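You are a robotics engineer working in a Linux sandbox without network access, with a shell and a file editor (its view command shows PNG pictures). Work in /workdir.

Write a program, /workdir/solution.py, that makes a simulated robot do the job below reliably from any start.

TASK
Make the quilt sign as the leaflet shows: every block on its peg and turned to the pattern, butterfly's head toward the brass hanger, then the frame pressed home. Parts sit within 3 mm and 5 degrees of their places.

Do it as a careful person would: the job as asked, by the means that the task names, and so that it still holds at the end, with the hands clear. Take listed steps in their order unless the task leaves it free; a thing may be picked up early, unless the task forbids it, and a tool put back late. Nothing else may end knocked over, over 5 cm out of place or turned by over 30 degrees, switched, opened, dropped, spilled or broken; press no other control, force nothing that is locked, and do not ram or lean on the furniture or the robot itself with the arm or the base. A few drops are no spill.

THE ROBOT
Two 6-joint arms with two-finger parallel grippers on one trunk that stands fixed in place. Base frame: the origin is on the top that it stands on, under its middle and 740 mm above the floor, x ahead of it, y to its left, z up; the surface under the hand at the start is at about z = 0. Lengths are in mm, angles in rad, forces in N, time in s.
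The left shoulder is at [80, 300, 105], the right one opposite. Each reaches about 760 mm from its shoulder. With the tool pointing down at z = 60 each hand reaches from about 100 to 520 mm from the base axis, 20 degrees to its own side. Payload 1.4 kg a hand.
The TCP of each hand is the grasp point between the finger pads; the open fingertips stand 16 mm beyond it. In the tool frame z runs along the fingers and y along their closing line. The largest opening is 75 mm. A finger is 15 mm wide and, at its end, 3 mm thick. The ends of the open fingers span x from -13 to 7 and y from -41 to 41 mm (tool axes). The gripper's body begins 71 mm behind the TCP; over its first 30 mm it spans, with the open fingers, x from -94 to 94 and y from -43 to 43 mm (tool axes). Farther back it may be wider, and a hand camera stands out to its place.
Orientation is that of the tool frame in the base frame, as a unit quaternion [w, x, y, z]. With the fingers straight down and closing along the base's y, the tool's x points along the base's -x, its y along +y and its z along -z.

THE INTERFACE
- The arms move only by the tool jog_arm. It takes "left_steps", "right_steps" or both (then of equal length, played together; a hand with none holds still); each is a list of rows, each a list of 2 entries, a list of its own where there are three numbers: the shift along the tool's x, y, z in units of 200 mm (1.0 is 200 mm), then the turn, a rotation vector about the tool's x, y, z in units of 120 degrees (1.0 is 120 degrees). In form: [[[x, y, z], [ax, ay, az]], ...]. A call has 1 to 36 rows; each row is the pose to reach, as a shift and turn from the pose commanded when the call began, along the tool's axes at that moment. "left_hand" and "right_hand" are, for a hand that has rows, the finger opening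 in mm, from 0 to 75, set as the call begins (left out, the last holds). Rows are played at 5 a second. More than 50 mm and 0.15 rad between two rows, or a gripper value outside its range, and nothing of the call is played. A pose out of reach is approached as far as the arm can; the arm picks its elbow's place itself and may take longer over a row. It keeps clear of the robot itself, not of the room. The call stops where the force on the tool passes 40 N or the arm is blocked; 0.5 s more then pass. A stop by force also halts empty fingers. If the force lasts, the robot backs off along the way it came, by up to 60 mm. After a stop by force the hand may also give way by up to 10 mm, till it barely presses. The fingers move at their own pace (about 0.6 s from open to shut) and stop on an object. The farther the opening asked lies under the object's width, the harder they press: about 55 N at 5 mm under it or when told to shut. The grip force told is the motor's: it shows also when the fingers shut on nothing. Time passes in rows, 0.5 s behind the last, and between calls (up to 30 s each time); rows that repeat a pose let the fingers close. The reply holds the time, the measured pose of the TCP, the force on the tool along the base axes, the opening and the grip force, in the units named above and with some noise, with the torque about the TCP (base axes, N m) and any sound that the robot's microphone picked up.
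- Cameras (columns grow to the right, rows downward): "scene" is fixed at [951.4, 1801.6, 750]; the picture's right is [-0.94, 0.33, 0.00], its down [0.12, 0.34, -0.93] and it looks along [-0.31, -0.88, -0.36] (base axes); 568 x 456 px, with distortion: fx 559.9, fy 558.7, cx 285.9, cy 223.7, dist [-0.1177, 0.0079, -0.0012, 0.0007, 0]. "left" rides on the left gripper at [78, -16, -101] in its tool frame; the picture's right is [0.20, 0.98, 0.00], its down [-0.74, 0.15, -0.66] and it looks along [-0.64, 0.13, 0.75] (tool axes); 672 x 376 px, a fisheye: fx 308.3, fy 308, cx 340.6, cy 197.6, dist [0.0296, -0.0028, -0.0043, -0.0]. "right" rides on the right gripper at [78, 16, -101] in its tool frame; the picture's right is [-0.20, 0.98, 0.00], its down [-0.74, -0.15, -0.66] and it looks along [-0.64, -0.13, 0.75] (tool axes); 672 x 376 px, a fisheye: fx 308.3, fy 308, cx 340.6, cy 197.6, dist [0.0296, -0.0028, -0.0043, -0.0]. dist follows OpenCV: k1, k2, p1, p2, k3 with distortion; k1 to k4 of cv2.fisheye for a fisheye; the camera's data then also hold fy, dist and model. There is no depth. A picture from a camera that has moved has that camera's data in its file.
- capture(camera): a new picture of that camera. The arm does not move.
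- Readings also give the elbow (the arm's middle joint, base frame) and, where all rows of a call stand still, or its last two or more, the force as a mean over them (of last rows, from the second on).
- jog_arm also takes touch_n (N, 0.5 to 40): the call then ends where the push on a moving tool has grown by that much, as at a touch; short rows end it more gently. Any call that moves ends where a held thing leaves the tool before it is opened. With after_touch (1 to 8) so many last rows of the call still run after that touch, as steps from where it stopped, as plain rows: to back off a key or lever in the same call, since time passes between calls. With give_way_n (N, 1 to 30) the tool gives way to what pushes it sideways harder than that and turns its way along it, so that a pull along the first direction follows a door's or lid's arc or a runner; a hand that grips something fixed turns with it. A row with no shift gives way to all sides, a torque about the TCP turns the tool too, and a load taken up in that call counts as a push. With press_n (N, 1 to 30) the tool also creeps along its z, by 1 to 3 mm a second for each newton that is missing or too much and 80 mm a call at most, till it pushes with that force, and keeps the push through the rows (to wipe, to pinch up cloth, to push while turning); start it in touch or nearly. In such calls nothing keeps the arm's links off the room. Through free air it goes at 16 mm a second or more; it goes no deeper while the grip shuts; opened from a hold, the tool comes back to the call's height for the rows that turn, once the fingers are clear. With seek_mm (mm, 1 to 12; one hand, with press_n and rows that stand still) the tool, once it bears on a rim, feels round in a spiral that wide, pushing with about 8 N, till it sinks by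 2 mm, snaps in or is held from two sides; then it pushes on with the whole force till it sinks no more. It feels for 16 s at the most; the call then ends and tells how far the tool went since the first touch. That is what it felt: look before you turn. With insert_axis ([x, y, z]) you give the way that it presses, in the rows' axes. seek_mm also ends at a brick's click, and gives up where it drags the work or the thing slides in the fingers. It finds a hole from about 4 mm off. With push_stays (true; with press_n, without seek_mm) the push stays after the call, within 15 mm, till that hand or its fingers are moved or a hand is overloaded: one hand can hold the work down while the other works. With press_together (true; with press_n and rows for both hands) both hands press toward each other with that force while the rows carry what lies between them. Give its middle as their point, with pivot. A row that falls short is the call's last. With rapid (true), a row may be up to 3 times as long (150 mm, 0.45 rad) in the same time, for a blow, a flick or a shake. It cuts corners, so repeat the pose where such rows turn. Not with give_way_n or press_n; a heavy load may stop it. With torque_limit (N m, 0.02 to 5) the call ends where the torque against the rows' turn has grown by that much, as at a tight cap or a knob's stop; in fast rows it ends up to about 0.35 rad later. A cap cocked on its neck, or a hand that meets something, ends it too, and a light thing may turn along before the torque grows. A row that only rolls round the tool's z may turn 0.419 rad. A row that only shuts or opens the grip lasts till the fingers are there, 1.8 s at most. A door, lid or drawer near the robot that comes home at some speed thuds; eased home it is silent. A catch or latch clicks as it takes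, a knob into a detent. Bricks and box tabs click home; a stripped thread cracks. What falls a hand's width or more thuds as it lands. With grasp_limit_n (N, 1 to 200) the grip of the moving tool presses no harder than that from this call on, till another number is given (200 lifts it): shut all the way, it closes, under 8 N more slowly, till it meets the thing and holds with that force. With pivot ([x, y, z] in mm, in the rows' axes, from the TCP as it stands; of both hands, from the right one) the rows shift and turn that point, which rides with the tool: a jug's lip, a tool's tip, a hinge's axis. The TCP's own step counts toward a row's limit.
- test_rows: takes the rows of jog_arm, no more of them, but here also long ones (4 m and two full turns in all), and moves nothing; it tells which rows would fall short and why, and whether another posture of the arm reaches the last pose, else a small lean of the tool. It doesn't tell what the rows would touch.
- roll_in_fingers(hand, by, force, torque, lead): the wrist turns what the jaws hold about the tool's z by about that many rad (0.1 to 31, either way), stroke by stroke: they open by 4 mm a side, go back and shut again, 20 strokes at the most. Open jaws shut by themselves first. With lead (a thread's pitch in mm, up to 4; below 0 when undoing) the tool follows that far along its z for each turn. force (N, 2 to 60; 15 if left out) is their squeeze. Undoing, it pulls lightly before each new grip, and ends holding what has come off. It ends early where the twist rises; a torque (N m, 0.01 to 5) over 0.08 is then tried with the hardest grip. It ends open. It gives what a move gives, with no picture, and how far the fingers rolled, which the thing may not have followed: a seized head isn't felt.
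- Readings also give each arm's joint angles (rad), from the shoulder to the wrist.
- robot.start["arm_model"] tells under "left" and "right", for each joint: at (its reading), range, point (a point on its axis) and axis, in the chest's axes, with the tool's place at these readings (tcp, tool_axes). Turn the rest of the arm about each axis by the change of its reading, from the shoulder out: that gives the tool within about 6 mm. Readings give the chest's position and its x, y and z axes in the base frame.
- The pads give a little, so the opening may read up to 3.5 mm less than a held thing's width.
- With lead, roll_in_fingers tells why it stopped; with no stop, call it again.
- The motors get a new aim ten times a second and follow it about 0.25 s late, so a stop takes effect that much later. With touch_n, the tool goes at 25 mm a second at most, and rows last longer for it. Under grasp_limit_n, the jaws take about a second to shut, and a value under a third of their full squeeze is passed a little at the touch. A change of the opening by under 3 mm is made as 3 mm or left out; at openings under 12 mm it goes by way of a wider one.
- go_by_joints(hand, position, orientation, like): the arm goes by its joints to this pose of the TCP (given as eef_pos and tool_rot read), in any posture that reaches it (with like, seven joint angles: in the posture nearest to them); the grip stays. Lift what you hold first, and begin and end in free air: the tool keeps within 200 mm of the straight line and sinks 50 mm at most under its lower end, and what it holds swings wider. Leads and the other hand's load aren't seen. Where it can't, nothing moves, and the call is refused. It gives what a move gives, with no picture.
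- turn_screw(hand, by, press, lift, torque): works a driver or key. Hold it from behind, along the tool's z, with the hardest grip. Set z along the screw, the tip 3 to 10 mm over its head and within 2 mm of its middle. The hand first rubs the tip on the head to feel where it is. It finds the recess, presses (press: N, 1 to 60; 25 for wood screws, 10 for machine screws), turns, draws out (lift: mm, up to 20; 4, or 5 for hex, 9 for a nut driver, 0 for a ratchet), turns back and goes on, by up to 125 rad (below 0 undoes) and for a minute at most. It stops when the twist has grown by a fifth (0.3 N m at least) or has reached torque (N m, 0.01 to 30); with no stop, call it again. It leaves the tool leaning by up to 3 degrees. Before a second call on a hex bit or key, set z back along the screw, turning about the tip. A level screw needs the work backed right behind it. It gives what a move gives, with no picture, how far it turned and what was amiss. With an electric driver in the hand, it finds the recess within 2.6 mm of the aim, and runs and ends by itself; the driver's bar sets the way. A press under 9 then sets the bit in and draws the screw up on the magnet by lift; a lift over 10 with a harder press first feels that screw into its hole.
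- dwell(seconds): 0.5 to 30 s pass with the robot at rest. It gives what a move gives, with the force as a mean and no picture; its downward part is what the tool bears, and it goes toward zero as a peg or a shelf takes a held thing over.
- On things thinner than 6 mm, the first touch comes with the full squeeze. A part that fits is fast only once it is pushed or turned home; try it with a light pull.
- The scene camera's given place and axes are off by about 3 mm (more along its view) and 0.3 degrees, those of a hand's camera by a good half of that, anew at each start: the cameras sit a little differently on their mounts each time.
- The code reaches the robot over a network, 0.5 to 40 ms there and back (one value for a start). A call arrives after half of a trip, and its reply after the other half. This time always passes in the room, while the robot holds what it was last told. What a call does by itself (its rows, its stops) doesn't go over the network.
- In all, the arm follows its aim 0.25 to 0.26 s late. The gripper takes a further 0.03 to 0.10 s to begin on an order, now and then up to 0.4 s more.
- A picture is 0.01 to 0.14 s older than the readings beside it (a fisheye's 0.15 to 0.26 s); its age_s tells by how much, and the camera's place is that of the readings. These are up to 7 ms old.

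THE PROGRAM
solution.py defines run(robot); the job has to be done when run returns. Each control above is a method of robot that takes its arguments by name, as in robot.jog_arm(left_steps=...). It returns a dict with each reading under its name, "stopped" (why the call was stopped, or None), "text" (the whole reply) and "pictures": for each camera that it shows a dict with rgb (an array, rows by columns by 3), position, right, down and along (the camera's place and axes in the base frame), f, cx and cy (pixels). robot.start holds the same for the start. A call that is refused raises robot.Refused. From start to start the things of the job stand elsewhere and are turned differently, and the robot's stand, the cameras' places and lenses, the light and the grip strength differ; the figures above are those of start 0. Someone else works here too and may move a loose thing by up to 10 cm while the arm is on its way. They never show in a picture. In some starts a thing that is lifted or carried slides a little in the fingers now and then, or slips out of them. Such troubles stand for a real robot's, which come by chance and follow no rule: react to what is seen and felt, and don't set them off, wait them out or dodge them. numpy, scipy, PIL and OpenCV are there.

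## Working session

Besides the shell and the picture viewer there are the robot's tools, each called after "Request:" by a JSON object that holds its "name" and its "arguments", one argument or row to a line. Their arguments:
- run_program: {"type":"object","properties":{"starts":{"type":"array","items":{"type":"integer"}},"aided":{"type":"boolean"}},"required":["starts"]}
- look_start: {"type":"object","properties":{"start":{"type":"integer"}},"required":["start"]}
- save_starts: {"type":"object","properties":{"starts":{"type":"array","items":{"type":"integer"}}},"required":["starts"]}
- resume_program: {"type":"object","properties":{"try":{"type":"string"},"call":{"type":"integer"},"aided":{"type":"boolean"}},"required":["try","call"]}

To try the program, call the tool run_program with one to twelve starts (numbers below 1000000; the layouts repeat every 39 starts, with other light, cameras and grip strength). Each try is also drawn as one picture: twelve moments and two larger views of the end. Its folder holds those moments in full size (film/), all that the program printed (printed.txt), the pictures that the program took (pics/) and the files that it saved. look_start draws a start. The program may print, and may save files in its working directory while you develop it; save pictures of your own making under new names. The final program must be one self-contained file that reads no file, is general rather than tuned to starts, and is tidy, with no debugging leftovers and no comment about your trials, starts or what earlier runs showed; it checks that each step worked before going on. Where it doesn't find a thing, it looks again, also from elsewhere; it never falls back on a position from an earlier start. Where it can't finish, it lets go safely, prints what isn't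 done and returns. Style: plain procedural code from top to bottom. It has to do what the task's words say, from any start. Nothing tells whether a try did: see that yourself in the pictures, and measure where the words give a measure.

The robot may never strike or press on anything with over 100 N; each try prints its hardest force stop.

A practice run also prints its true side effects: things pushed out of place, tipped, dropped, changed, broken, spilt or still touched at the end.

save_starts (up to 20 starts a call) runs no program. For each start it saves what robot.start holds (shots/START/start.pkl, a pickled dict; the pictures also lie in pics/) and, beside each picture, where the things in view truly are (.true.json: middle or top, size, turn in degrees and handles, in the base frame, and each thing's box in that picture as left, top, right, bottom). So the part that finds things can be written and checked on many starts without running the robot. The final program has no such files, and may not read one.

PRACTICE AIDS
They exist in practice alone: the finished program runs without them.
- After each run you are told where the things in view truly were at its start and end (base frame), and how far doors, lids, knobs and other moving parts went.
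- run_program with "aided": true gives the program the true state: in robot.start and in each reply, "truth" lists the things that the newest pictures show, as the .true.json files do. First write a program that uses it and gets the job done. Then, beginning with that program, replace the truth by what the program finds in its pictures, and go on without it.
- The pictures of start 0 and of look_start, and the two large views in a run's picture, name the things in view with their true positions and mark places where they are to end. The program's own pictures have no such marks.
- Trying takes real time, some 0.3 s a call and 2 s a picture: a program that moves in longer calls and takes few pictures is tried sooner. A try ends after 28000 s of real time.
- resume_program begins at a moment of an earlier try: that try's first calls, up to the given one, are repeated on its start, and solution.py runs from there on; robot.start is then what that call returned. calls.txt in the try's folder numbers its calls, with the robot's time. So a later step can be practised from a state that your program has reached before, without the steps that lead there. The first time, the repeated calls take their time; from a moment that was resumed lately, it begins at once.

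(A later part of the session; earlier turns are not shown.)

View /workdir/v/a.png

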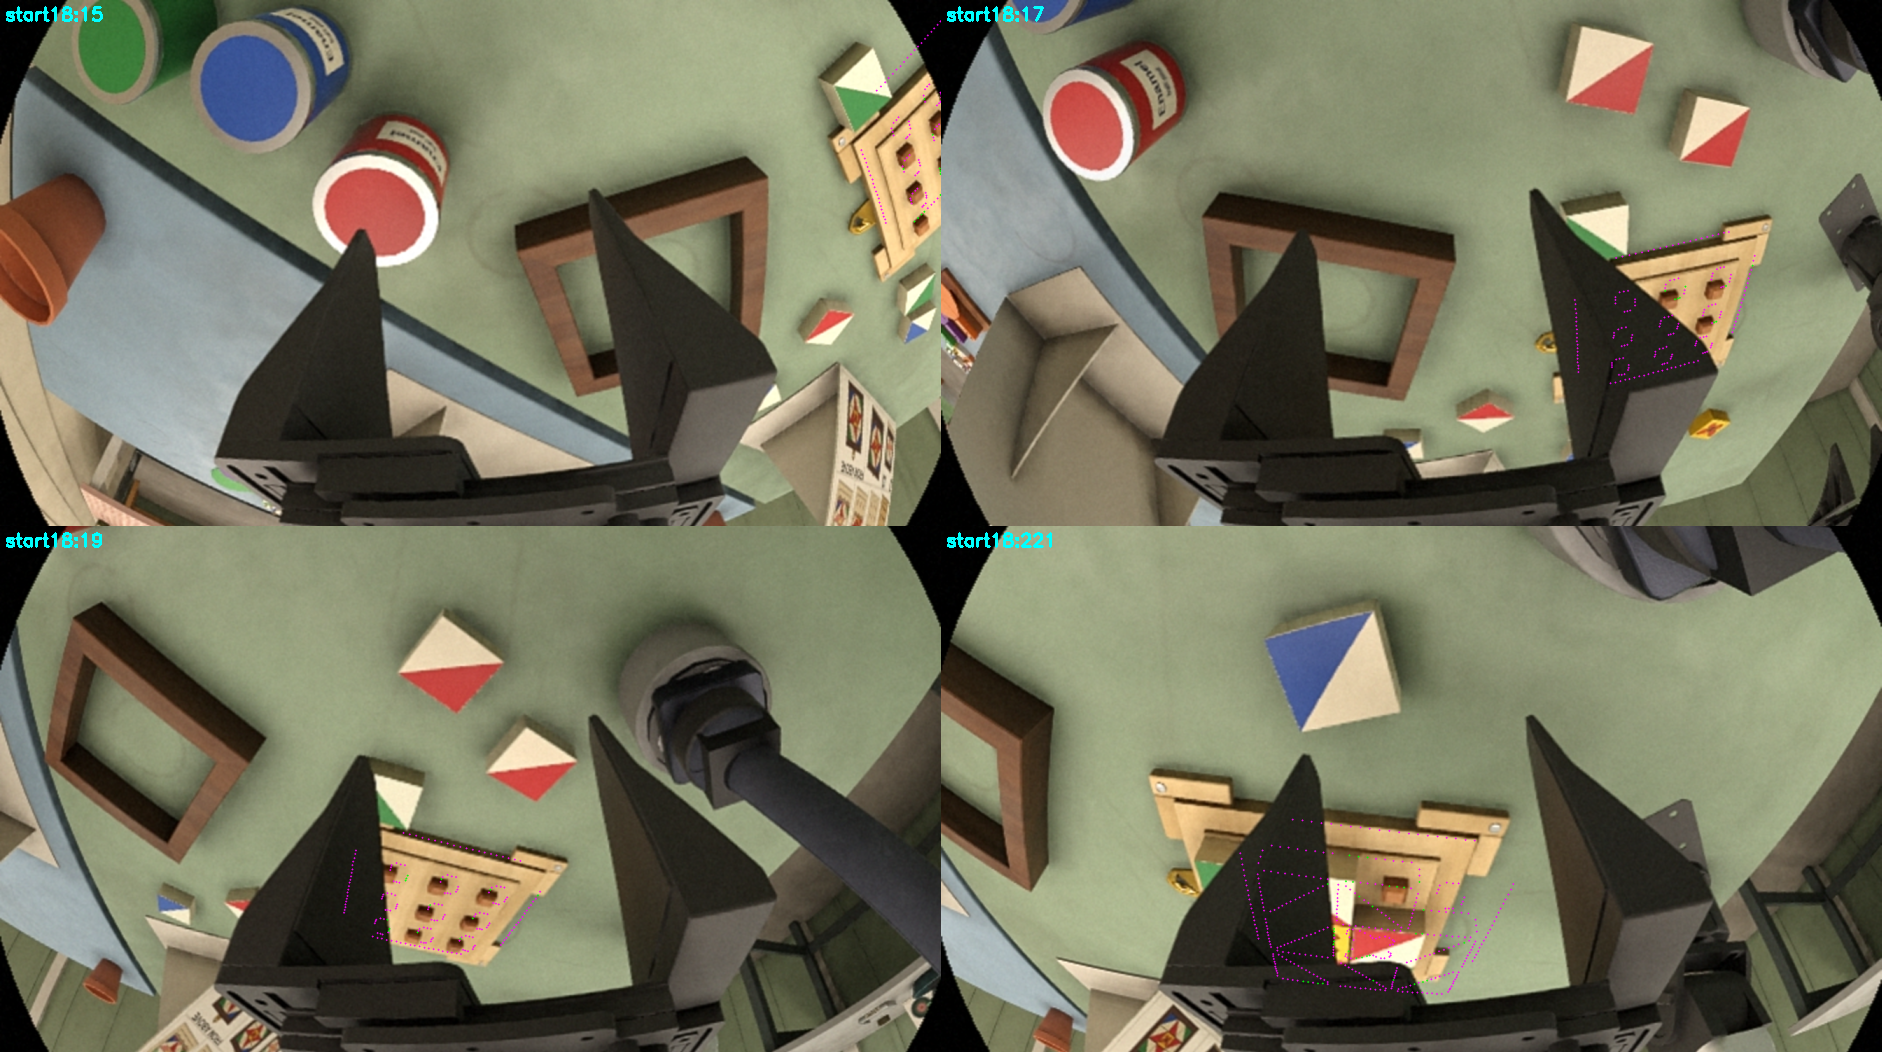

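```bash
cd /workdir && wc -l src/*.py dev/*.py && cat build.sh && cat src/a_geom.py src/b_vision.py
```

```text
   104 src/a_geom.py
   429 src/b_vision.py
   154 src/c_arm.py
   262 src/d_world.py
   145 src/e_plan.py
   160 src/f_move.py
   268 src/g_work.py
   122 src/h_frame.py
    47 src/z_run.py
    25 dev/base0.py
    29 dev/cal1.py
    59 dev/cal2.py
    23 dev/cam.py
    19 dev/chroma.py
    19 dev/debug.py
    24 dev/dig.py
    22 dev/e1.py
    20 dev/e2.py
    25 dev/e3.py
    17 dev/fing.py
    48 dev/fing2.py
    24 dev/kin0.py
    22 dev/lay.py
    31 dev/lib.py
    15 dev/logwrap.py
     4 dev/p1.py
    13 dev/q1.py
    30 dev/sag.py
    13 dev/sag2.py
    16 dev/sag3.py
    10 dev/t_all.py
    41 dev/t_arm.py
    28 dev/t_arm2.py
    21 dev/t_arm3.py
    17 dev/t_bb.py
    11 dev/t_bd.py
    34 dev/t_bf.py
    20 dev/t_blocks.py
    10 dev/t_col.py
     7 dev/t_f2.py
    10 dev/t_f3.py
    19 dev/t_f4.py
    19 dev/t_face.py
    14 dev/t_fly.py
    10 dev/t_fr.py
    14 dev/t_fr2.py
     8 dev/t_gr.py
    13 dev/t_pg.py
    30 dev/t_plan.py
     6 dev/t_press.py
    18 dev/util.py
    46 dev/x0.py
    47 dev/x1.py
    10 dev/x2.py
    24 dev/x3.py
    25 dev/x4.py
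  2701 total
#!/bin/bash
# usage: build.sh extra files... ; concatenates src and the extras into solution.py
cd /workdir; cat src/*.py "$@" > solution.py; python3 -m py_compile solution.py && rm -rf __pycache__
import cv2
import numpy as np
from scipy import ndimage
from scipy.spatial.transform import Rotation

DEG = np.pi / 180
QUARTER = np.pi / 2
HANDS = ("left", "right")
SIDE = {"left": 1, "right": -1}

# The parts, in mm. A block's frame lies in the middle of its underside, with the painted corner
# toward (+x, +y) or the butterfly's head toward +y. The board's +y points at the hanger.
BLOCK_HALF, BLOCK_TOP = 24.0, 20.0
BOARD_HALF, RIM_TOP, FIELD_HALF, FIELD_TOP = 92.8, 11.7, 75.0, 17.0
PITCH, PEG_HALF, PEG_TIP_HALF, PEG_SHOULDER, PEG_TOP = 49.0, 8.0, 5.5, 25.1, 28.0
FRAME_HALF, FRAME_INNER, FRAME_TOP = 93.0, 71.2, 35.0
FRAME_WALL = (FRAME_HALF + FRAME_INNER) / 2
SIGN_TOP = FIELD_TOP + BLOCK_TOP

# The leaflet's friendship star, row by row from the hanger: (column, row) -> (kind, quarter turns).
PATTERN = {(-1, 1): ("blue", 1), (0, 1): ("red", 2), (1, 1): ("green", 0),
           (-1, 0): ("red", 3), (0, 0): ("butterfly", 0), (1, 0): ("red", 1),
           (-1, -1): ("green", 2), (0, -1): ("red", 0), (1, -1): ("blue", 3)}

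# The left hand in its tool frame; the right one is its mirror image.
TIP = np.array([-2.0, 0.0, 16.0])
CAMERA_AT = np.array([77.7, -16.1, -101.8])
CAMERA_AXES = np.array([[0.2028, 0.9792, 0.0], [-0.7385, 0.1530, -0.6566], [-0.6430, 0.1332, 0.7542]]).T
FINGER_OUTLINES = np.array([
    [[6.85, -24.18, -63.36], [9.26, -23.59, -56.91], [7.13, -6.93, -14.47], [9.02, -1.93, 12.7],
     [2.85, -0.45, 16.06], [-12.12, 0.3, 7.52], [-60.69, -2.89, -46.92]],
    [[5.62, 22.9, -69.78], [6.69, 21.67, -48.36], [6.42, 7.17, -13.07], [6.27, 2.35, 14.3],
     [4.53, 0.52, 16.11], [-6.46, -0.53, 13.27], [-48.95, 2.07, -33.82]]])


# ---------------------------------------------------------------- rigid motions

def turn(axis, angle):
    """Rotation matrices about x, y or z (0, 1 or 2) for an angle or an array of angles."""
    angle = np.asarray(angle, float)
    i, j = (axis + 1) % 3, (axis + 2) % 3
    R = np.zeros(angle.shape + (3, 3))
    R[..., axis, axis] = 1
    R[..., i, i] = R[..., j, j] = np.cos(angle)
    R[..., j, i] = np.sin(angle)
    R[..., i, j] = -np.sin(angle)
    return R


def pose(R, p):
    R, p = np.asarray(R, float), np.asarray(p, float)
    T = np.zeros(np.broadcast_shapes(R.shape[:-2], p.shape[:-1]) + (4, 4))
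    T[..., :3, :3], T[..., :3, 3], T[..., 3, 3] = R, p, 1
    return T


def flat(x, y, z, yaw=0.0):
    return pose(turn(2, yaw), [x, y, z])


def inverse(T):
    return np.linalg.inv(T)


def apply(T, points):
    return np.asarray(points, float) @ T[:3, :3].T + T[:3, 3]


def from_step(step):
    return pose(Rotation.from_rotvec(step[3:]).as_matrix(), step[:3])


def to_step(T):
    return np.r_[T[:3, 3], Rotation.from_matrix(T[:3, :3]).as_rotvec()]


def yaw_of(T):
    return np.arctan2(T[1, 0] - T[0, 1], T[0, 0] + T[1, 1])


def lean_of(T):
    return np.arccos(np.clip(T[2, 2], -1, 1))


def levelled(T, z=0.0):
    return flat(T[0, 3], T[1, 3], z, yaw_of(T))


def wrap(angle, period=2 * np.pi):
    return (angle + period / 2) % period - period / 2


def apart(A, B):
    return np.hypot(*(A[:2, 3] - B[:2, 3]))


def spread(across, up, lean_deg, yaw_deg):
    """The information matrix of a pose that is known to within these standard deviations."""
    return np.diag(1 / np.array([across, across, up, lean_deg * DEG, lean_deg * DEG, yaw_deg * DEG]) ** 2)


def slot_pose(slot):
    return flat(slot[0] * PITCH, slot[1] * PITCH, FIELD_TOP, PATTERN[slot][1] * QUARTER)


# ---------------------------------------------------------------- pictures

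def project(view, points):
    """Pixels of points that are given in the frame of a fisheye camera."""
    k = view["dist"]
    r = np.hypot(points[..., 0], points[..., 1]) + 1e-9
    t = np.arctan2(r, points[..., 2])
    t2 = np.minimum(t * t, 2.5)
    scale = t * (1 + t2 * (k[0] + t2 * (k[1] + t2 * (k[2] + t2 * k[3])))) / r
    return np.stack([view["cx"] + view["f"] * scale * points[..., 0],
                     view["cy"] + view["fy"] * scale * points[..., 1]], -1)


def rays(view, pixels):
    k = view["dist"]
    x, y = (pixels[..., 0] - view["cx"]) / view["f"], (pixels[..., 1] - view["cy"]) / view["fy"]
    d = np.hypot(x, y) + 1e-9
    t = d
    for _ in range(6):
        t2 = t * t
        t = d / (1 + t2 * (k[0] + t2 * (k[1] + t2 * (k[2] + t2 * k[3]))))
    return np.stack([np.sin(t) * x / d, np.sin(t) * y / d, np.cos(t)], -1)


def sample(image, pixels):
    grid = pixels.reshape(len(pixels), -1, 2).astype(np.float32)
    values = cv2.remap(image, grid[..., 0], grid[..., 1], cv2.INTER_LINEAR)
    return values.reshape(pixels.shape[:-1] + image.shape[2:])


def nominal_mount(hand):
    mirror = np.diag([1, SIDE[hand], 1])
    axes = mirror @ CAMERA_AXES @ np.diag([SIDE[hand], 1, 1])
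    return pose(Rotation.from_matrix(axes).as_matrix(), mirror @ CAMERA_AT)


def finger_outlines(hand, gap):
    return (FINGER_OUTLINES + np.array([[[0, -gap / 2, 0]], [[0, gap / 2, 0]]])) * [1, SIDE[hand], 1]


def table_tint(rgb):
    """Where the green table top lies in this camera's (log R/G, log B/G)."""
    soft = cv2.GaussianBlur(rgb.astype(np.float32), (0, 0), 2) + 8
    u, v = np.log(soft[..., 0] / soft[..., 1]), np.log(soft[..., 2] / soft[..., 1])
    near = (u > -0.18) & (u < 0.07) & (v > -0.38) & (v < -0.12) & (soft[..., 1] > 65)
    return np.array([np.median(u[near]), np.median(v[near])]) if near.any() else np.array([-0.03, -0.24])


def make_view(picture, hand, gap, mount, tint):
    """A hand's picture with its colour layers and the mask of what the gripper leaves in sight."""
    view = {key: picture[key] for key in ("f", "fy", "cx", "cy", "dist")}
    view["image"] = picture["rgb"].astype(np.float32)
    soft = cv2.GaussianBlur(view["image"], (0, 0), 0.9) + 8
    u = np.log(soft[..., 0] / soft[..., 1]) - tint[0]
    v = np.log(soft[..., 2] / soft[..., 1]) - tint[1]
    light = soft.max(2)
    layers = {"red": (u > 0.42) & (v > 0.02 - 0.25 * (u - 0.42)) & (light > 50),
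              "green": (u < -0.17) & (v < 0.0) & (light > 30),
              "blue": (v > 0.46) & (light > 30),
              "butterfly": (v < -0.42 - 0.2 * np.maximum(u, 0)) & (light > 50),
              "brass": (v < -0.36 - 0.2 * np.maximum(u, 0)) & (light > 45),
              "table": (u > -0.12) & (u < 0.07) & (abs(v) < 0.13) & (light > 55),
              "peg": (u > 0.34) & (u < 0.8) & (v < 0.05) & (v > -0.6),
              "frame": (u > 0.25) & (u < 0.7) & (v < 0.2) & (v > -0.4) & (light < 175)}
    view.update({name: layer.astype(np.float32) for name, layer in layers.items()})
    view.update(redness=u.astype(np.float32), blueness=v.astype(np.float32), light=light)
    height, width = light.shape
    clear = np.zeros((height, width), np.uint8)
    cv2.circle(clear, (round(view["cx"]), round(view["cy"])), round(1.07 * view["f"]), 1, -1)
    clear[[0, -1]] = clear[:, [0, -1]] = 0
    body = np.array([[8, -25 - gap / 2, -66], [8, 25 + gap / 2, -66]])
    for outline in list(finger_outlines(hand, gap)) + [body]:
        steps = np.linspace(0, len(outline) - 1, 30)
        dense = np.stack([np.interp(steps, np.arange(len(outline)), c) for c in outline.T], -1)
        pixels = project(view, apply(inverse(mount), dense))
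        pixels = np.vstack([[pixels[0, 0], height], pixels, [pixels[-1, 0], height]])
        cv2.fillPoly(clear, [np.round(pixels).astype(np.int32)], 0)
    view["clear"] = cv2.erode(clear, np.ones((7, 7), np.uint8)).astype(np.float32)
    return view


# ---------------------------------------------------------------- fitting edge models to a picture

# What the inner side of an edge looks like against the outer one, as weights of log R, G and B.
ANY, LIGHTER, DARKER = (0, 0, 0), (1, 1, 1), (-1, -1, -1)
CONTRAST = {"red": (1, -1, 0), "green": (-1, 1, 0), "blue": (-1, 0, 1), "butterfly": (1, 0, -1)}
PAINT_INSET, BEVEL = 0.35, 0.6
WING_OUTLINE = np.array([[3.4, -12.8], [8.4, -17.8], [14.5, -14.8], [16.2, -8.0], [10.8, -2.4],
                         [16.8, 1.4], [21.2, 10.6], [20.2, 16.5], [12.5, 16.3], [4.2, 9.6]])


def edge(a, b, count, contrast, weight=1.0, margin=0.1):
    """Points along an edge as rows: place, direction, contrast, weight. Its inner side lies to the left."""
    a, b = np.array(a, float), np.array(b, float)
    places = a + np.linspace(margin, 1 - margin, count)[:, None] * (b - a)
    rest = np.r_[(b - a) / np.linalg.norm(b - a), contrast, weight]
    return np.hstack([places, np.tile(rest, (count, 1))])


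def moved_edges(T, edges):
    return np.hstack([apply(T, edges[:, :3]), edges[:, 3:6] @ T[:3, :3].T, edges[:, 6:]])


def box(T, half, top):
    return T @ flat(0, 0, top / 2), np.array([half, half, top / 2]) if np.isscalar(half) else np.r_[half, top / 2]


def unhidden(edges, eye, boxes):
    """The edge points that none of the boxes covers from this eye point."""
    keep = np.ones(len(edges), bool)
    for T, half in boxes:
        start = apply(inverse(T), eye)
        way = apply(inverse(T), edges[:, :3]) - start + 1e-9
        low, high = (-half - 1.2 - start) / way, (half + 1.2 - start) / way
        enter, leave = np.minimum(low, high).max(1), np.maximum(low, high).min(1)
        keep &= ~((enter < leave) & (enter < 1) & (leave > 0))
    return edges[keep]


def block_edges(kind, eye):
    h, top = BLOCK_HALF, BLOCK_TOP
    if kind == "butterfly":
        wing = np.c_[WING_OUTLINE, np.full(len(WING_OUTLINE), top)]
        parts = [edge(a, b, 2, DARKER, 0.5, 0.3) for line in (wing, wing[::-1] * [-1, 1, 1]) for a, b in zip(line, line[1:])]
    else:
        parts = [edge([-h, h, top], [h, -h, top], 14, DARKER)]
    facing = [(eye @ turn(2, k * QUARTER))[0] - h for k in range(4)]
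    for k in range(4):
        turned_away = facing[k] < 0.1 * eye[2]
        if kind != "butterfly" and k < 2:
            side = [edge([h - PAINT_INSET, -h, top], [h - PAINT_INSET, h, top], 10, CONTRAST[kind])]
        elif kind == "butterfly" and turned_away:
            side = [edge([h, -h, top], [h, h, top], 10, CONTRAST[kind])]
        else:
            in_shadow = turned_away and np.linalg.norm(eye) < 185
            side = [edge([h, -h, top], [h, h, top], 10, ANY if in_shadow else LIGHTER)]
        if facing[k] > 0.25 * eye[2]:
            side.append(edge([h, -h, 0], [h, h, 0], 8, ANY, 0.3))
            if facing[(k + 1) % 4] < 0:
                side.append(edge([h, h, 0], [h, h, top], 3, ANY, 0.3, 0.25))
            if facing[k - 1] < 0:
                side.append(edge([h, -h, top], [h, -h, 0], 3, ANY, 0.3, 0.25))
        parts.append(moved_edges(flat(0, 0, 0, k * QUARTER), np.vstack(side)))
    return np.vstack(parts)


def peg_edges(eye):
    corners = np.array([[x * half, y * half, z] for x in (-1, 1) for y in (-1, 1) for half, z in
                        ((PEG_HALF, FIELD_TOP), (PEG_HALF, PEG_SHOULDER), (PEG_TIP_HALF, PEG_TOP))])
    seen = (corners - eye)[:, :2] / (eye[2] - corners[:, 2:])
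    hull = cv2.convexHull(seen.astype(np.float32), returnPoints=False)[:, 0]
    pairs = [(corners[i], corners[j]) for i, j in zip(hull, np.roll(hull, -1))]
    return np.vstack([edge(a, b, 3, DARKER, margin=0.25) for a, b in pairs if np.linalg.norm(a - b) > 9])


def board_edges(placed, eye):
    """The board's rim, its bare pegs and the blocks on it; placed maps slots to their blocks' poses."""
    rim = edge([BOARD_HALF, -55, RIM_TOP], [BOARD_HALF, 55, RIM_TOP], 20, LIGHTER, 0.7, 0.0)
    parts = [moved_edges(flat(0, 0, 0, k * QUARTER), rim) for k in range(4)]
    for slot in PATTERN:
        if slot not in placed:
            T = flat(slot[0] * PITCH, slot[1] * PITCH, 0)
            parts.append(moved_edges(T, peg_edges(eye - T[:3, 3])))
    boxes = {slot: box(T, BLOCK_HALF, BLOCK_TOP) for slot, T in placed.items()}
    parts = [unhidden(np.vstack(parts), eye, boxes.values())]
    for slot, T in placed.items():
        own = moved_edges(T, block_edges(PATTERN[slot][0], apply(inverse(T), eye)))
        own[:, 9] *= 0.3
        parts.append(unhidden(own, eye, [b for other, b in boxes.items() if other != slot]))
    return np.vstack(parts)


def frame_edges(eye):
    parts, top = [], FRAME_TOP
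    for k in range(4):
        along = (eye @ turn(2, k * QUARTER))[0]
        a, outer = (FRAME_HALF - BEVEL, LIGHTER) if along > FRAME_HALF + 10 else (FRAME_HALF, CONTRAST["red"])
        b, inner = (FRAME_INNER + BEVEL, LIGHTER) if along < FRAME_INNER - 10 else (FRAME_INNER, CONTRAST["red"])
        side = [edge([a, -a, top], [a, a, top], 24, outer, margin=0.04), edge([b, b, top], [b, -b, top], 20, inner, margin=0.05)]
        if along > FRAME_HALF + 0.15 * eye[2]:
            side.append(edge([FRAME_HALF, -a, 0], [FRAME_HALF, a, 0], 16, DARKER, 0.4))
        parts.append(moved_edges(flat(0, 0, 0, k * QUARTER), np.vstack(side)))
    return np.vstack(parts)


def find_edges(view, edges, reach_mm, mask=True):
    """For edge points in the camera's frame: which are in sight, which were found, and where."""
    pixels = project(view, edges[:, :3])
    along = project(view, edges[:, :3] + 0.01 * edges[:, 3:6]) - pixels
    along /= np.linalg.norm(along, axis=1)[:, None] + 1e-12
    inward = np.c_[along[:, 1], -along[:, 0]]
    reach = np.clip(reach_mm * view["f"] / np.linalg.norm(edges[:, :3], axis=1), 1.5, 16)[:, None]
    offsets = np.arange(-np.ceil(reach.max()) - 3, np.ceil(reach.max()) + 3.1, 0.5)
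    lines = pixels[:, None] + offsets[:, None] * inward[:, None]
    colours = sum(sample(view["image"], lines + k * along[:, None]) for k in (-1, 0, 1)) / 3
    slope = 2 * np.linalg.norm(ndimage.gaussian_filter1d(colours, 1.4, axis=1, order=1), axis=2)
    logs = np.log(colours + 8)
    agrees = np.einsum("nsc,nc->ns", np.roll(logs, -3, 1) - np.roll(logs, 3, 1), edges[:, 6:9]) >= 0
    clear = sample(view["clear"], lines) > 0.5 if mask else np.ones(slope.shape, bool)
    peak = (slope > np.roll(slope, 1, 1)) & (slope >= np.roll(slope, -1, 1)) & (slope > 7)
    score = np.sqrt(slope) * np.exp(-0.5 * (offsets / reach) ** 2) * (peak & agrees & clear & (abs(offsets) <= reach))
    rows, best = np.arange(len(edges)), score.argmax(1).clip(1, len(offsets) - 2)
    before, at, after = slope[rows, best - 1], slope[rows, best], slope[rows, best + 1]
    shift = offsets[best] + 0.25 * np.clip((before - after) / (before - 2 * at + after - 1e-9), -2, 2)
    return clear[:, len(offsets) // 2], score[rows, best] > 0, pixels + shift[:, None] * inward, inward


def fit_model(view, model, guess, prior, reaches, boxes=(), mask=True):
    """Refines a thing's pose in the camera's frame. model(eye) gives its edges, boxes may hide some.
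    Gives the pose, what the picture tells of it, and the share and number of edge points that fit."""
    T, info, share, count = guess, np.zeros((6, 6)), 0.0, 0
    for reach in reaches:
        edges = model(inverse(T)[:3, 3])
        edges = unhidden(edges, inverse(T)[:3, 3], [(inverse(T) @ B, half) for B, half in boxes])
        if len(edges) < 6:
            return {"pose": guess, "info": info * 0, "share": 0.0, "count": 0}
        in_sight, found, pixels, inward = find_edges(view, moved_edges(T, edges), reach, mask)
        points = edges[:, :3]
        scale = np.maximum(0.5, 0.3 * reach * view["f"] / np.linalg.norm(apply(T, points), axis=1))
        nudges = [from_step(step) for step in np.eye(6) * 1e-4]
        for _ in range(4):
            errors = np.array([((project(view, apply(T @ N, points)) - pixels) * inward).sum(1)
                               for N in [np.eye(4)] + nudges])
            J = (errors[1:] - errors[0]).T / 1e-4
            weights = edges[:, 9] * found * in_sight / (1 + (errors[0] / scale) ** 2) / 0.4 ** 2
            info = J.T @ (weights[:, None] * J)
            pull = J.T @ (weights * errors[0]) + prior @ to_step(inverse(guess) @ T)
            T = T @ from_step(-np.linalg.solve(info + prior, pull))
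        fits = found & in_sight & (abs(errors[0]) < 0.9)
        share, count = edges[fits, 9].sum() / max(edges[in_sight, 9].sum(), 1e-9), int(fits.sum())
    return {"pose": T, "info": info, "share": share, "count": count}


def measure_mount(view, hand, gap):
    """The camera's true place on the hand, from where it sees the open fingers."""
    parts = []
    for outline, sense in zip(finger_outlines(hand, gap), (-SIDE[hand], SIDE[hand])):
        for k, count in ((1, 12), (2, 8), (4, 3), (5, 14)):
            parts.append(edge(*outline[k:k + 2][::sense], count, DARKER))
        parts.append(edge(*outline[3:5][::sense], 2, DARKER, margin=0.4))
    fit = fit_model(view, lambda eye: np.vstack(parts), inverse(nominal_mount(hand)), spread(3, 3, 0.05, 0.05),
                    (4, 2, 1, 0.6), mask=False)
    return inverse(fit["pose"]), fit["share"]


# ---------------------------------------------------------------- finding things in top views

def top_view(view, camera, layers, centre, half, cell, z):
    """The named layers as seen from above on the plane at z, and where that plane is in sight."""
    steps = np.arange(-half, half + cell / 2, cell)
    x, y = np.meshgrid(centre[0] + steps, centre[1] + steps)
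    points = apply(inverse(camera), np.stack([x, y, np.full(x.shape, z)], -1))
    pixels = project(view, points)
    return np.stack([sample(view[name], pixels) for name in layers], -1), sample(view["clear"], pixels)


def upright_view(view, camera, layer, centre, half, cell, low, high):
    """A top view of what shows the layer's colour both at the low and at the high level."""
    levels = [top_view(view, camera, [layer], centre, half, cell, z) for z in (low, high)]
    return np.minimum(*[shown[..., 0] * clear for shown, clear in levels])


def best_match(image, shape, size, centre, cell, yaws):
    """The score and pose with which the weights shape(x, y) fit a top view best."""
    steps = np.arange(-(size // cell), size // cell + 1) * cell
    x, y = np.meshgrid(steps, steps)
    best = (-np.inf, None)
    for yaw in yaws:
        c, s = np.cos(yaw), np.sin(yaw)
        weights = shape(c * x + s * y, c * y - s * x).astype(np.float32)
        scores = cv2.matchTemplate(image.astype(np.float32), weights / abs(weights).sum(), cv2.TM_CCORR)
        row, column = np.unravel_index(scores.argmax(), scores.shape)
        if scores[row, column] > best[0]:
            shift = (np.array([column, row]) - (len(scores) - 1) / 2) * cell
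            best = (scores[row, column], flat(centre[0] + shift[0], centre[1] + shift[1], 0, yaw))
    return best


def triangle_shape(x, y):
    depth = np.minimum(BLOCK_HALF - np.maximum(x, y), (x + y) / np.sqrt(2))
    return np.where(depth > 0, 1.0, -1.0 * ((depth > -7) & (np.hypot(x, y) < 40)))


def wings(x, y):
    upper = np.hypot((0.74 * (abs(x) - 12) + 0.67 * (y - 8)) / 11.5, (0.74 * (y - 8) - 0.67 * (abs(x) - 12)) / 6.5)
    return (upper < 1) | (np.hypot((abs(x) - 9) / 6.3, (y + 10) / 7.3) < 1) | ((abs(x) < 2) & (abs(y + 1) < 10))


def butterfly_shape(x, y):
    square = np.maximum(abs(x), abs(y))
    return np.where(square < BLOCK_HALF, 1.0 - 2.0 * wings(x, y), -0.3 * (square < BLOCK_HALF + 6))


def paint_on_top(view, T, contrast, keep):
    """The colour contrast at points on the part keep(x, y) of a block's top, as far as it is in sight."""
    x, y = (a.ravel() for a in np.meshgrid(*[np.arange(-21, 22, 2.0)] * 2))
    pixels = project(view, apply(T, np.c_[x, y, np.full(len(x), BLOCK_TOP)][keep(x, y)]))
    return (np.log(sample(view["image"], pixels) + 8) @ contrast)[sample(view["clear"], pixels) > 0.5]


def face_score(view, T, kind):
    """From 0 to 1: how well the top of a block at this pose shows the kind's pattern, turned that way."""
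    if kind == "butterfly":
        parts = (lambda x, y: wings(x, y) & ~(wings(x, -y) & wings(y, x) & wings(y, -x)),
                 lambda x, y: ~wings(x, y) & (wings(x, -y) | wings(y, x) | wings(y, -x)))
    else:
        parts = (lambda x, y: x + y > 5, lambda x, y: x + y < -5)
    painted, plain = (paint_on_top(view, T, CONTRAST["red" if kind == "butterfly" else kind], part) for part in parts)
    if min(len(painted), len(plain)) < 20 or painted.mean() - plain.mean() < 0.08:
        return 0.0
    middle = (painted.mean() + plain.mean()) / 2
    return (painted > middle).mean() - (plain > middle).mean()


def table_around(view, T, half):
    """The share of bare table in a ring around a thing."""
    angles = np.arange(0, 2 * np.pi, 0.1)
    ring = np.c_[np.cos(angles), np.sin(angles), 0 * angles]
    ring *= (half + 7) / abs(ring).max(1)[:, None]
    ring = unhidden(ring, inverse(T)[:3, 3], [box(np.eye(4), half, BLOCK_TOP)])
    pixels = project(view, apply(T, ring))
    values = sample(view["table"], pixels)[sample(view["clear"], pixels) > 0.5]
    return values.mean() if len(values) > 5 else 0.0


def fit_thing(view, kind, guess, prior, reaches=(4, 2.5, 1.2, 0.7), boxes=()):
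    """A fit of a block or of the frame, which also tells whether it is to be trusted."""
    if kind == "frame":
        fit = fit_model(view, frame_edges, guess, prior, reaches, boxes)
        fit["good"] = fit["share"] > 0.6 and fit["count"] >= 45
    else:
        fit = fit_model(view, lambda eye: block_edges(kind, eye), guess, prior, reaches, boxes)
        fit["face"] = face_score(view, fit["pose"], kind) / (0.6 if kind == "butterfly" else 1)
        fit["good"] = fit["share"] > 0.7 and fit["count"] >= 26 and fit["face"] > 0.7
    fit.update(kind=kind, range=np.linalg.norm(fit["pose"][:3, 3]))
    return fit


def merit(fit):
    return fit["good"] + fit["share"] + fit["count"] / 300


def block_guesses(view, camera, kind, base_z):
    """Rough poses of the blocks of this kind that lie face up at about this height."""
    guesses = []
    mask = (view[kind] * view["clear"] * view["light"] > 60).astype(np.uint8)
    if kind == "butterfly":
        mask = cv2.morphologyEx(mask, cv2.MORPH_CLOSE, np.ones((5, 5), np.uint8))
    _, _, stats, middles = cv2.connectedComponentsWithStats(mask)
    for area, middle in zip(stats[1:, 4], middles[1:]):
        ray = camera[:3, :3] @ rays(view, middle)
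        if area < 30 or ray[2] > -0.3:
            continue
        distance = (base_z + BLOCK_TOP - camera[2, 3]) / ray[2]
        centre = camera[:3, 3] + distance * ray
        size = area * (distance / view["f"]) ** 2 / -ray[2]
        if 350 < size < (6000 if kind == "butterfly" else 2600) and distance < 750:
            layer, clear = top_view(view, camera, [kind], centre, 70, 2, base_z + BLOCK_TOP)
            shape = butterfly_shape if kind == "butterfly" else triangle_shape
            score, T = best_match((2 * layer[..., 0] - 1) * clear, shape, 42, centre, 2, np.arange(0, 360, 5) * DEG)
            guesses += [flat(0, 0, base_z) @ T] if score > 0.35 else []
    return guesses


def find_blocks(view, camera):
    """The blocks that lie face up on the table, each as a fit with its pose in the camera's frame."""
    found = []
    for kind in ("butterfly", "red", "green", "blue"):
        for T in block_guesses(view, camera, kind, 0):
            fit = fit_thing(view, kind, inverse(camera) @ T, spread(10, 8, 3, 10))
            if fit["good"] and all(np.linalg.norm((fit["pose"] - other["pose"])[:3, 3]) > 35 for other in found):
                found.append(fit)
    return found


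def peg_shape(x, y):
    on_peg = np.maximum(abs(wrap(x, PITCH)), abs(wrap(y, PITCH))) < PEG_HALF + 1
    square = np.maximum(abs(x), abs(y))
    return np.where(on_peg & (square < FIELD_HALF), 1.0, -0.13 * (square < BOARD_HALF))


def hanger_scores(view, T):
    """For each quarter turn of a board, how much brass shows where its hanger would then be."""
    x, y = (a.ravel() for a in np.meshgrid(np.arange(-14, 15, 2.0), BOARD_HALF + np.arange(6, 34, 2.0)))
    places = [apply(T @ flat(0, 0, 0, k * QUARTER), np.c_[x, y, np.full(len(x), 3.0)]) for k in range(4)]
    return np.array([(sample(view["brass"], project(view, p)) * sample(view["clear"], project(view, p))).mean()
                     for p in places])


def find_board(view, camera, prior):
    """The bare board as a fit, in any of its four turns, or None."""
    centre = camera[:2, 3] + 200 * camera[:2, 2]
    image = upright_view(view, camera, "peg", centre, 480, 4, FIELD_TOP + 3, PEG_SHOULDER)
    score, T = best_match(image, peg_shape, 132, centre, 4, np.arange(0, 90, 4) * DEG)
    if score < 0.1:
        return None
    fit = fit_model(view, lambda eye: board_edges({}, eye), inverse(camera) @ T, prior, (8, 6, 4, 2.5, 1.2, 0.7))
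    fit.update(kind="board", match=score, range=np.linalg.norm(fit["pose"][:3, 3]))
    return fit if fit["share"] > 0.6 and fit["count"] >= 80 else None


def frame_shape(x, y):
    square = np.maximum(abs(x), abs(y))
    ring = (square < FRAME_HALF + 2) & (square > FRAME_INNER - 2)
    return np.where(ring, 1.0, -0.4 * ((square < FRAME_INNER - 8) | (abs(square - FRAME_HALF - 14) < 6)))


def frame_guesses(view, camera, base_z):
    """Rough poses, close together, of the frame if it lies at about this height."""
    centre = camera[:2, 3] + 250 * camera[:2, 2]
    image = upright_view(view, camera, "frame", centre, 520, 4, base_z + (20 if base_z else 2), base_z + FRAME_TOP - 2)
    score, T = best_match(image, frame_shape, 176, centre, 4, np.arange(0, 90, 4) * DEG)
    return [T @ flat(x, y, base_z) for x, y in ((0, 0), (14, 0), (-14, 0), (0, 14), (0, -14)) if score > 0.12]


def find_frame(view, camera):
    """The frame on the table as a fit, in any of its four turns, or None."""
    fits = [fit_thing(view, "frame", inverse(camera) @ T, spread(30, 0.5, 0.2, 10), (10, 7, 4, 2.5, 1.2))
            for T in frame_guesses(view, camera, 0)]
    return max((f for f in fits if f["share"] > 0.78 and f["count"] >= 70), key=merit, default=None)


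def fit_askew(view, kind, guess, boxes):
    """Fits of a thing that may lie on something and lean any way."""
    top, lean = (flat(0, 0, FRAME_TOP), 9 * DEG) if kind == "frame" else (flat(0, 0, BLOCK_TOP), 22 * DEG)
    leans = [np.eye(3)] + [turn(axis, angle) for axis in (0, 1) for angle in (lean, -lean)]
    return [fit_thing(view, kind, guess @ top @ pose(R, np.zeros(3)) @ inverse(top), spread(12, 15, 15, 10),
                      (9, 6, 4, 2.5, 1.2, 0.7), boxes) for R in leans]
```

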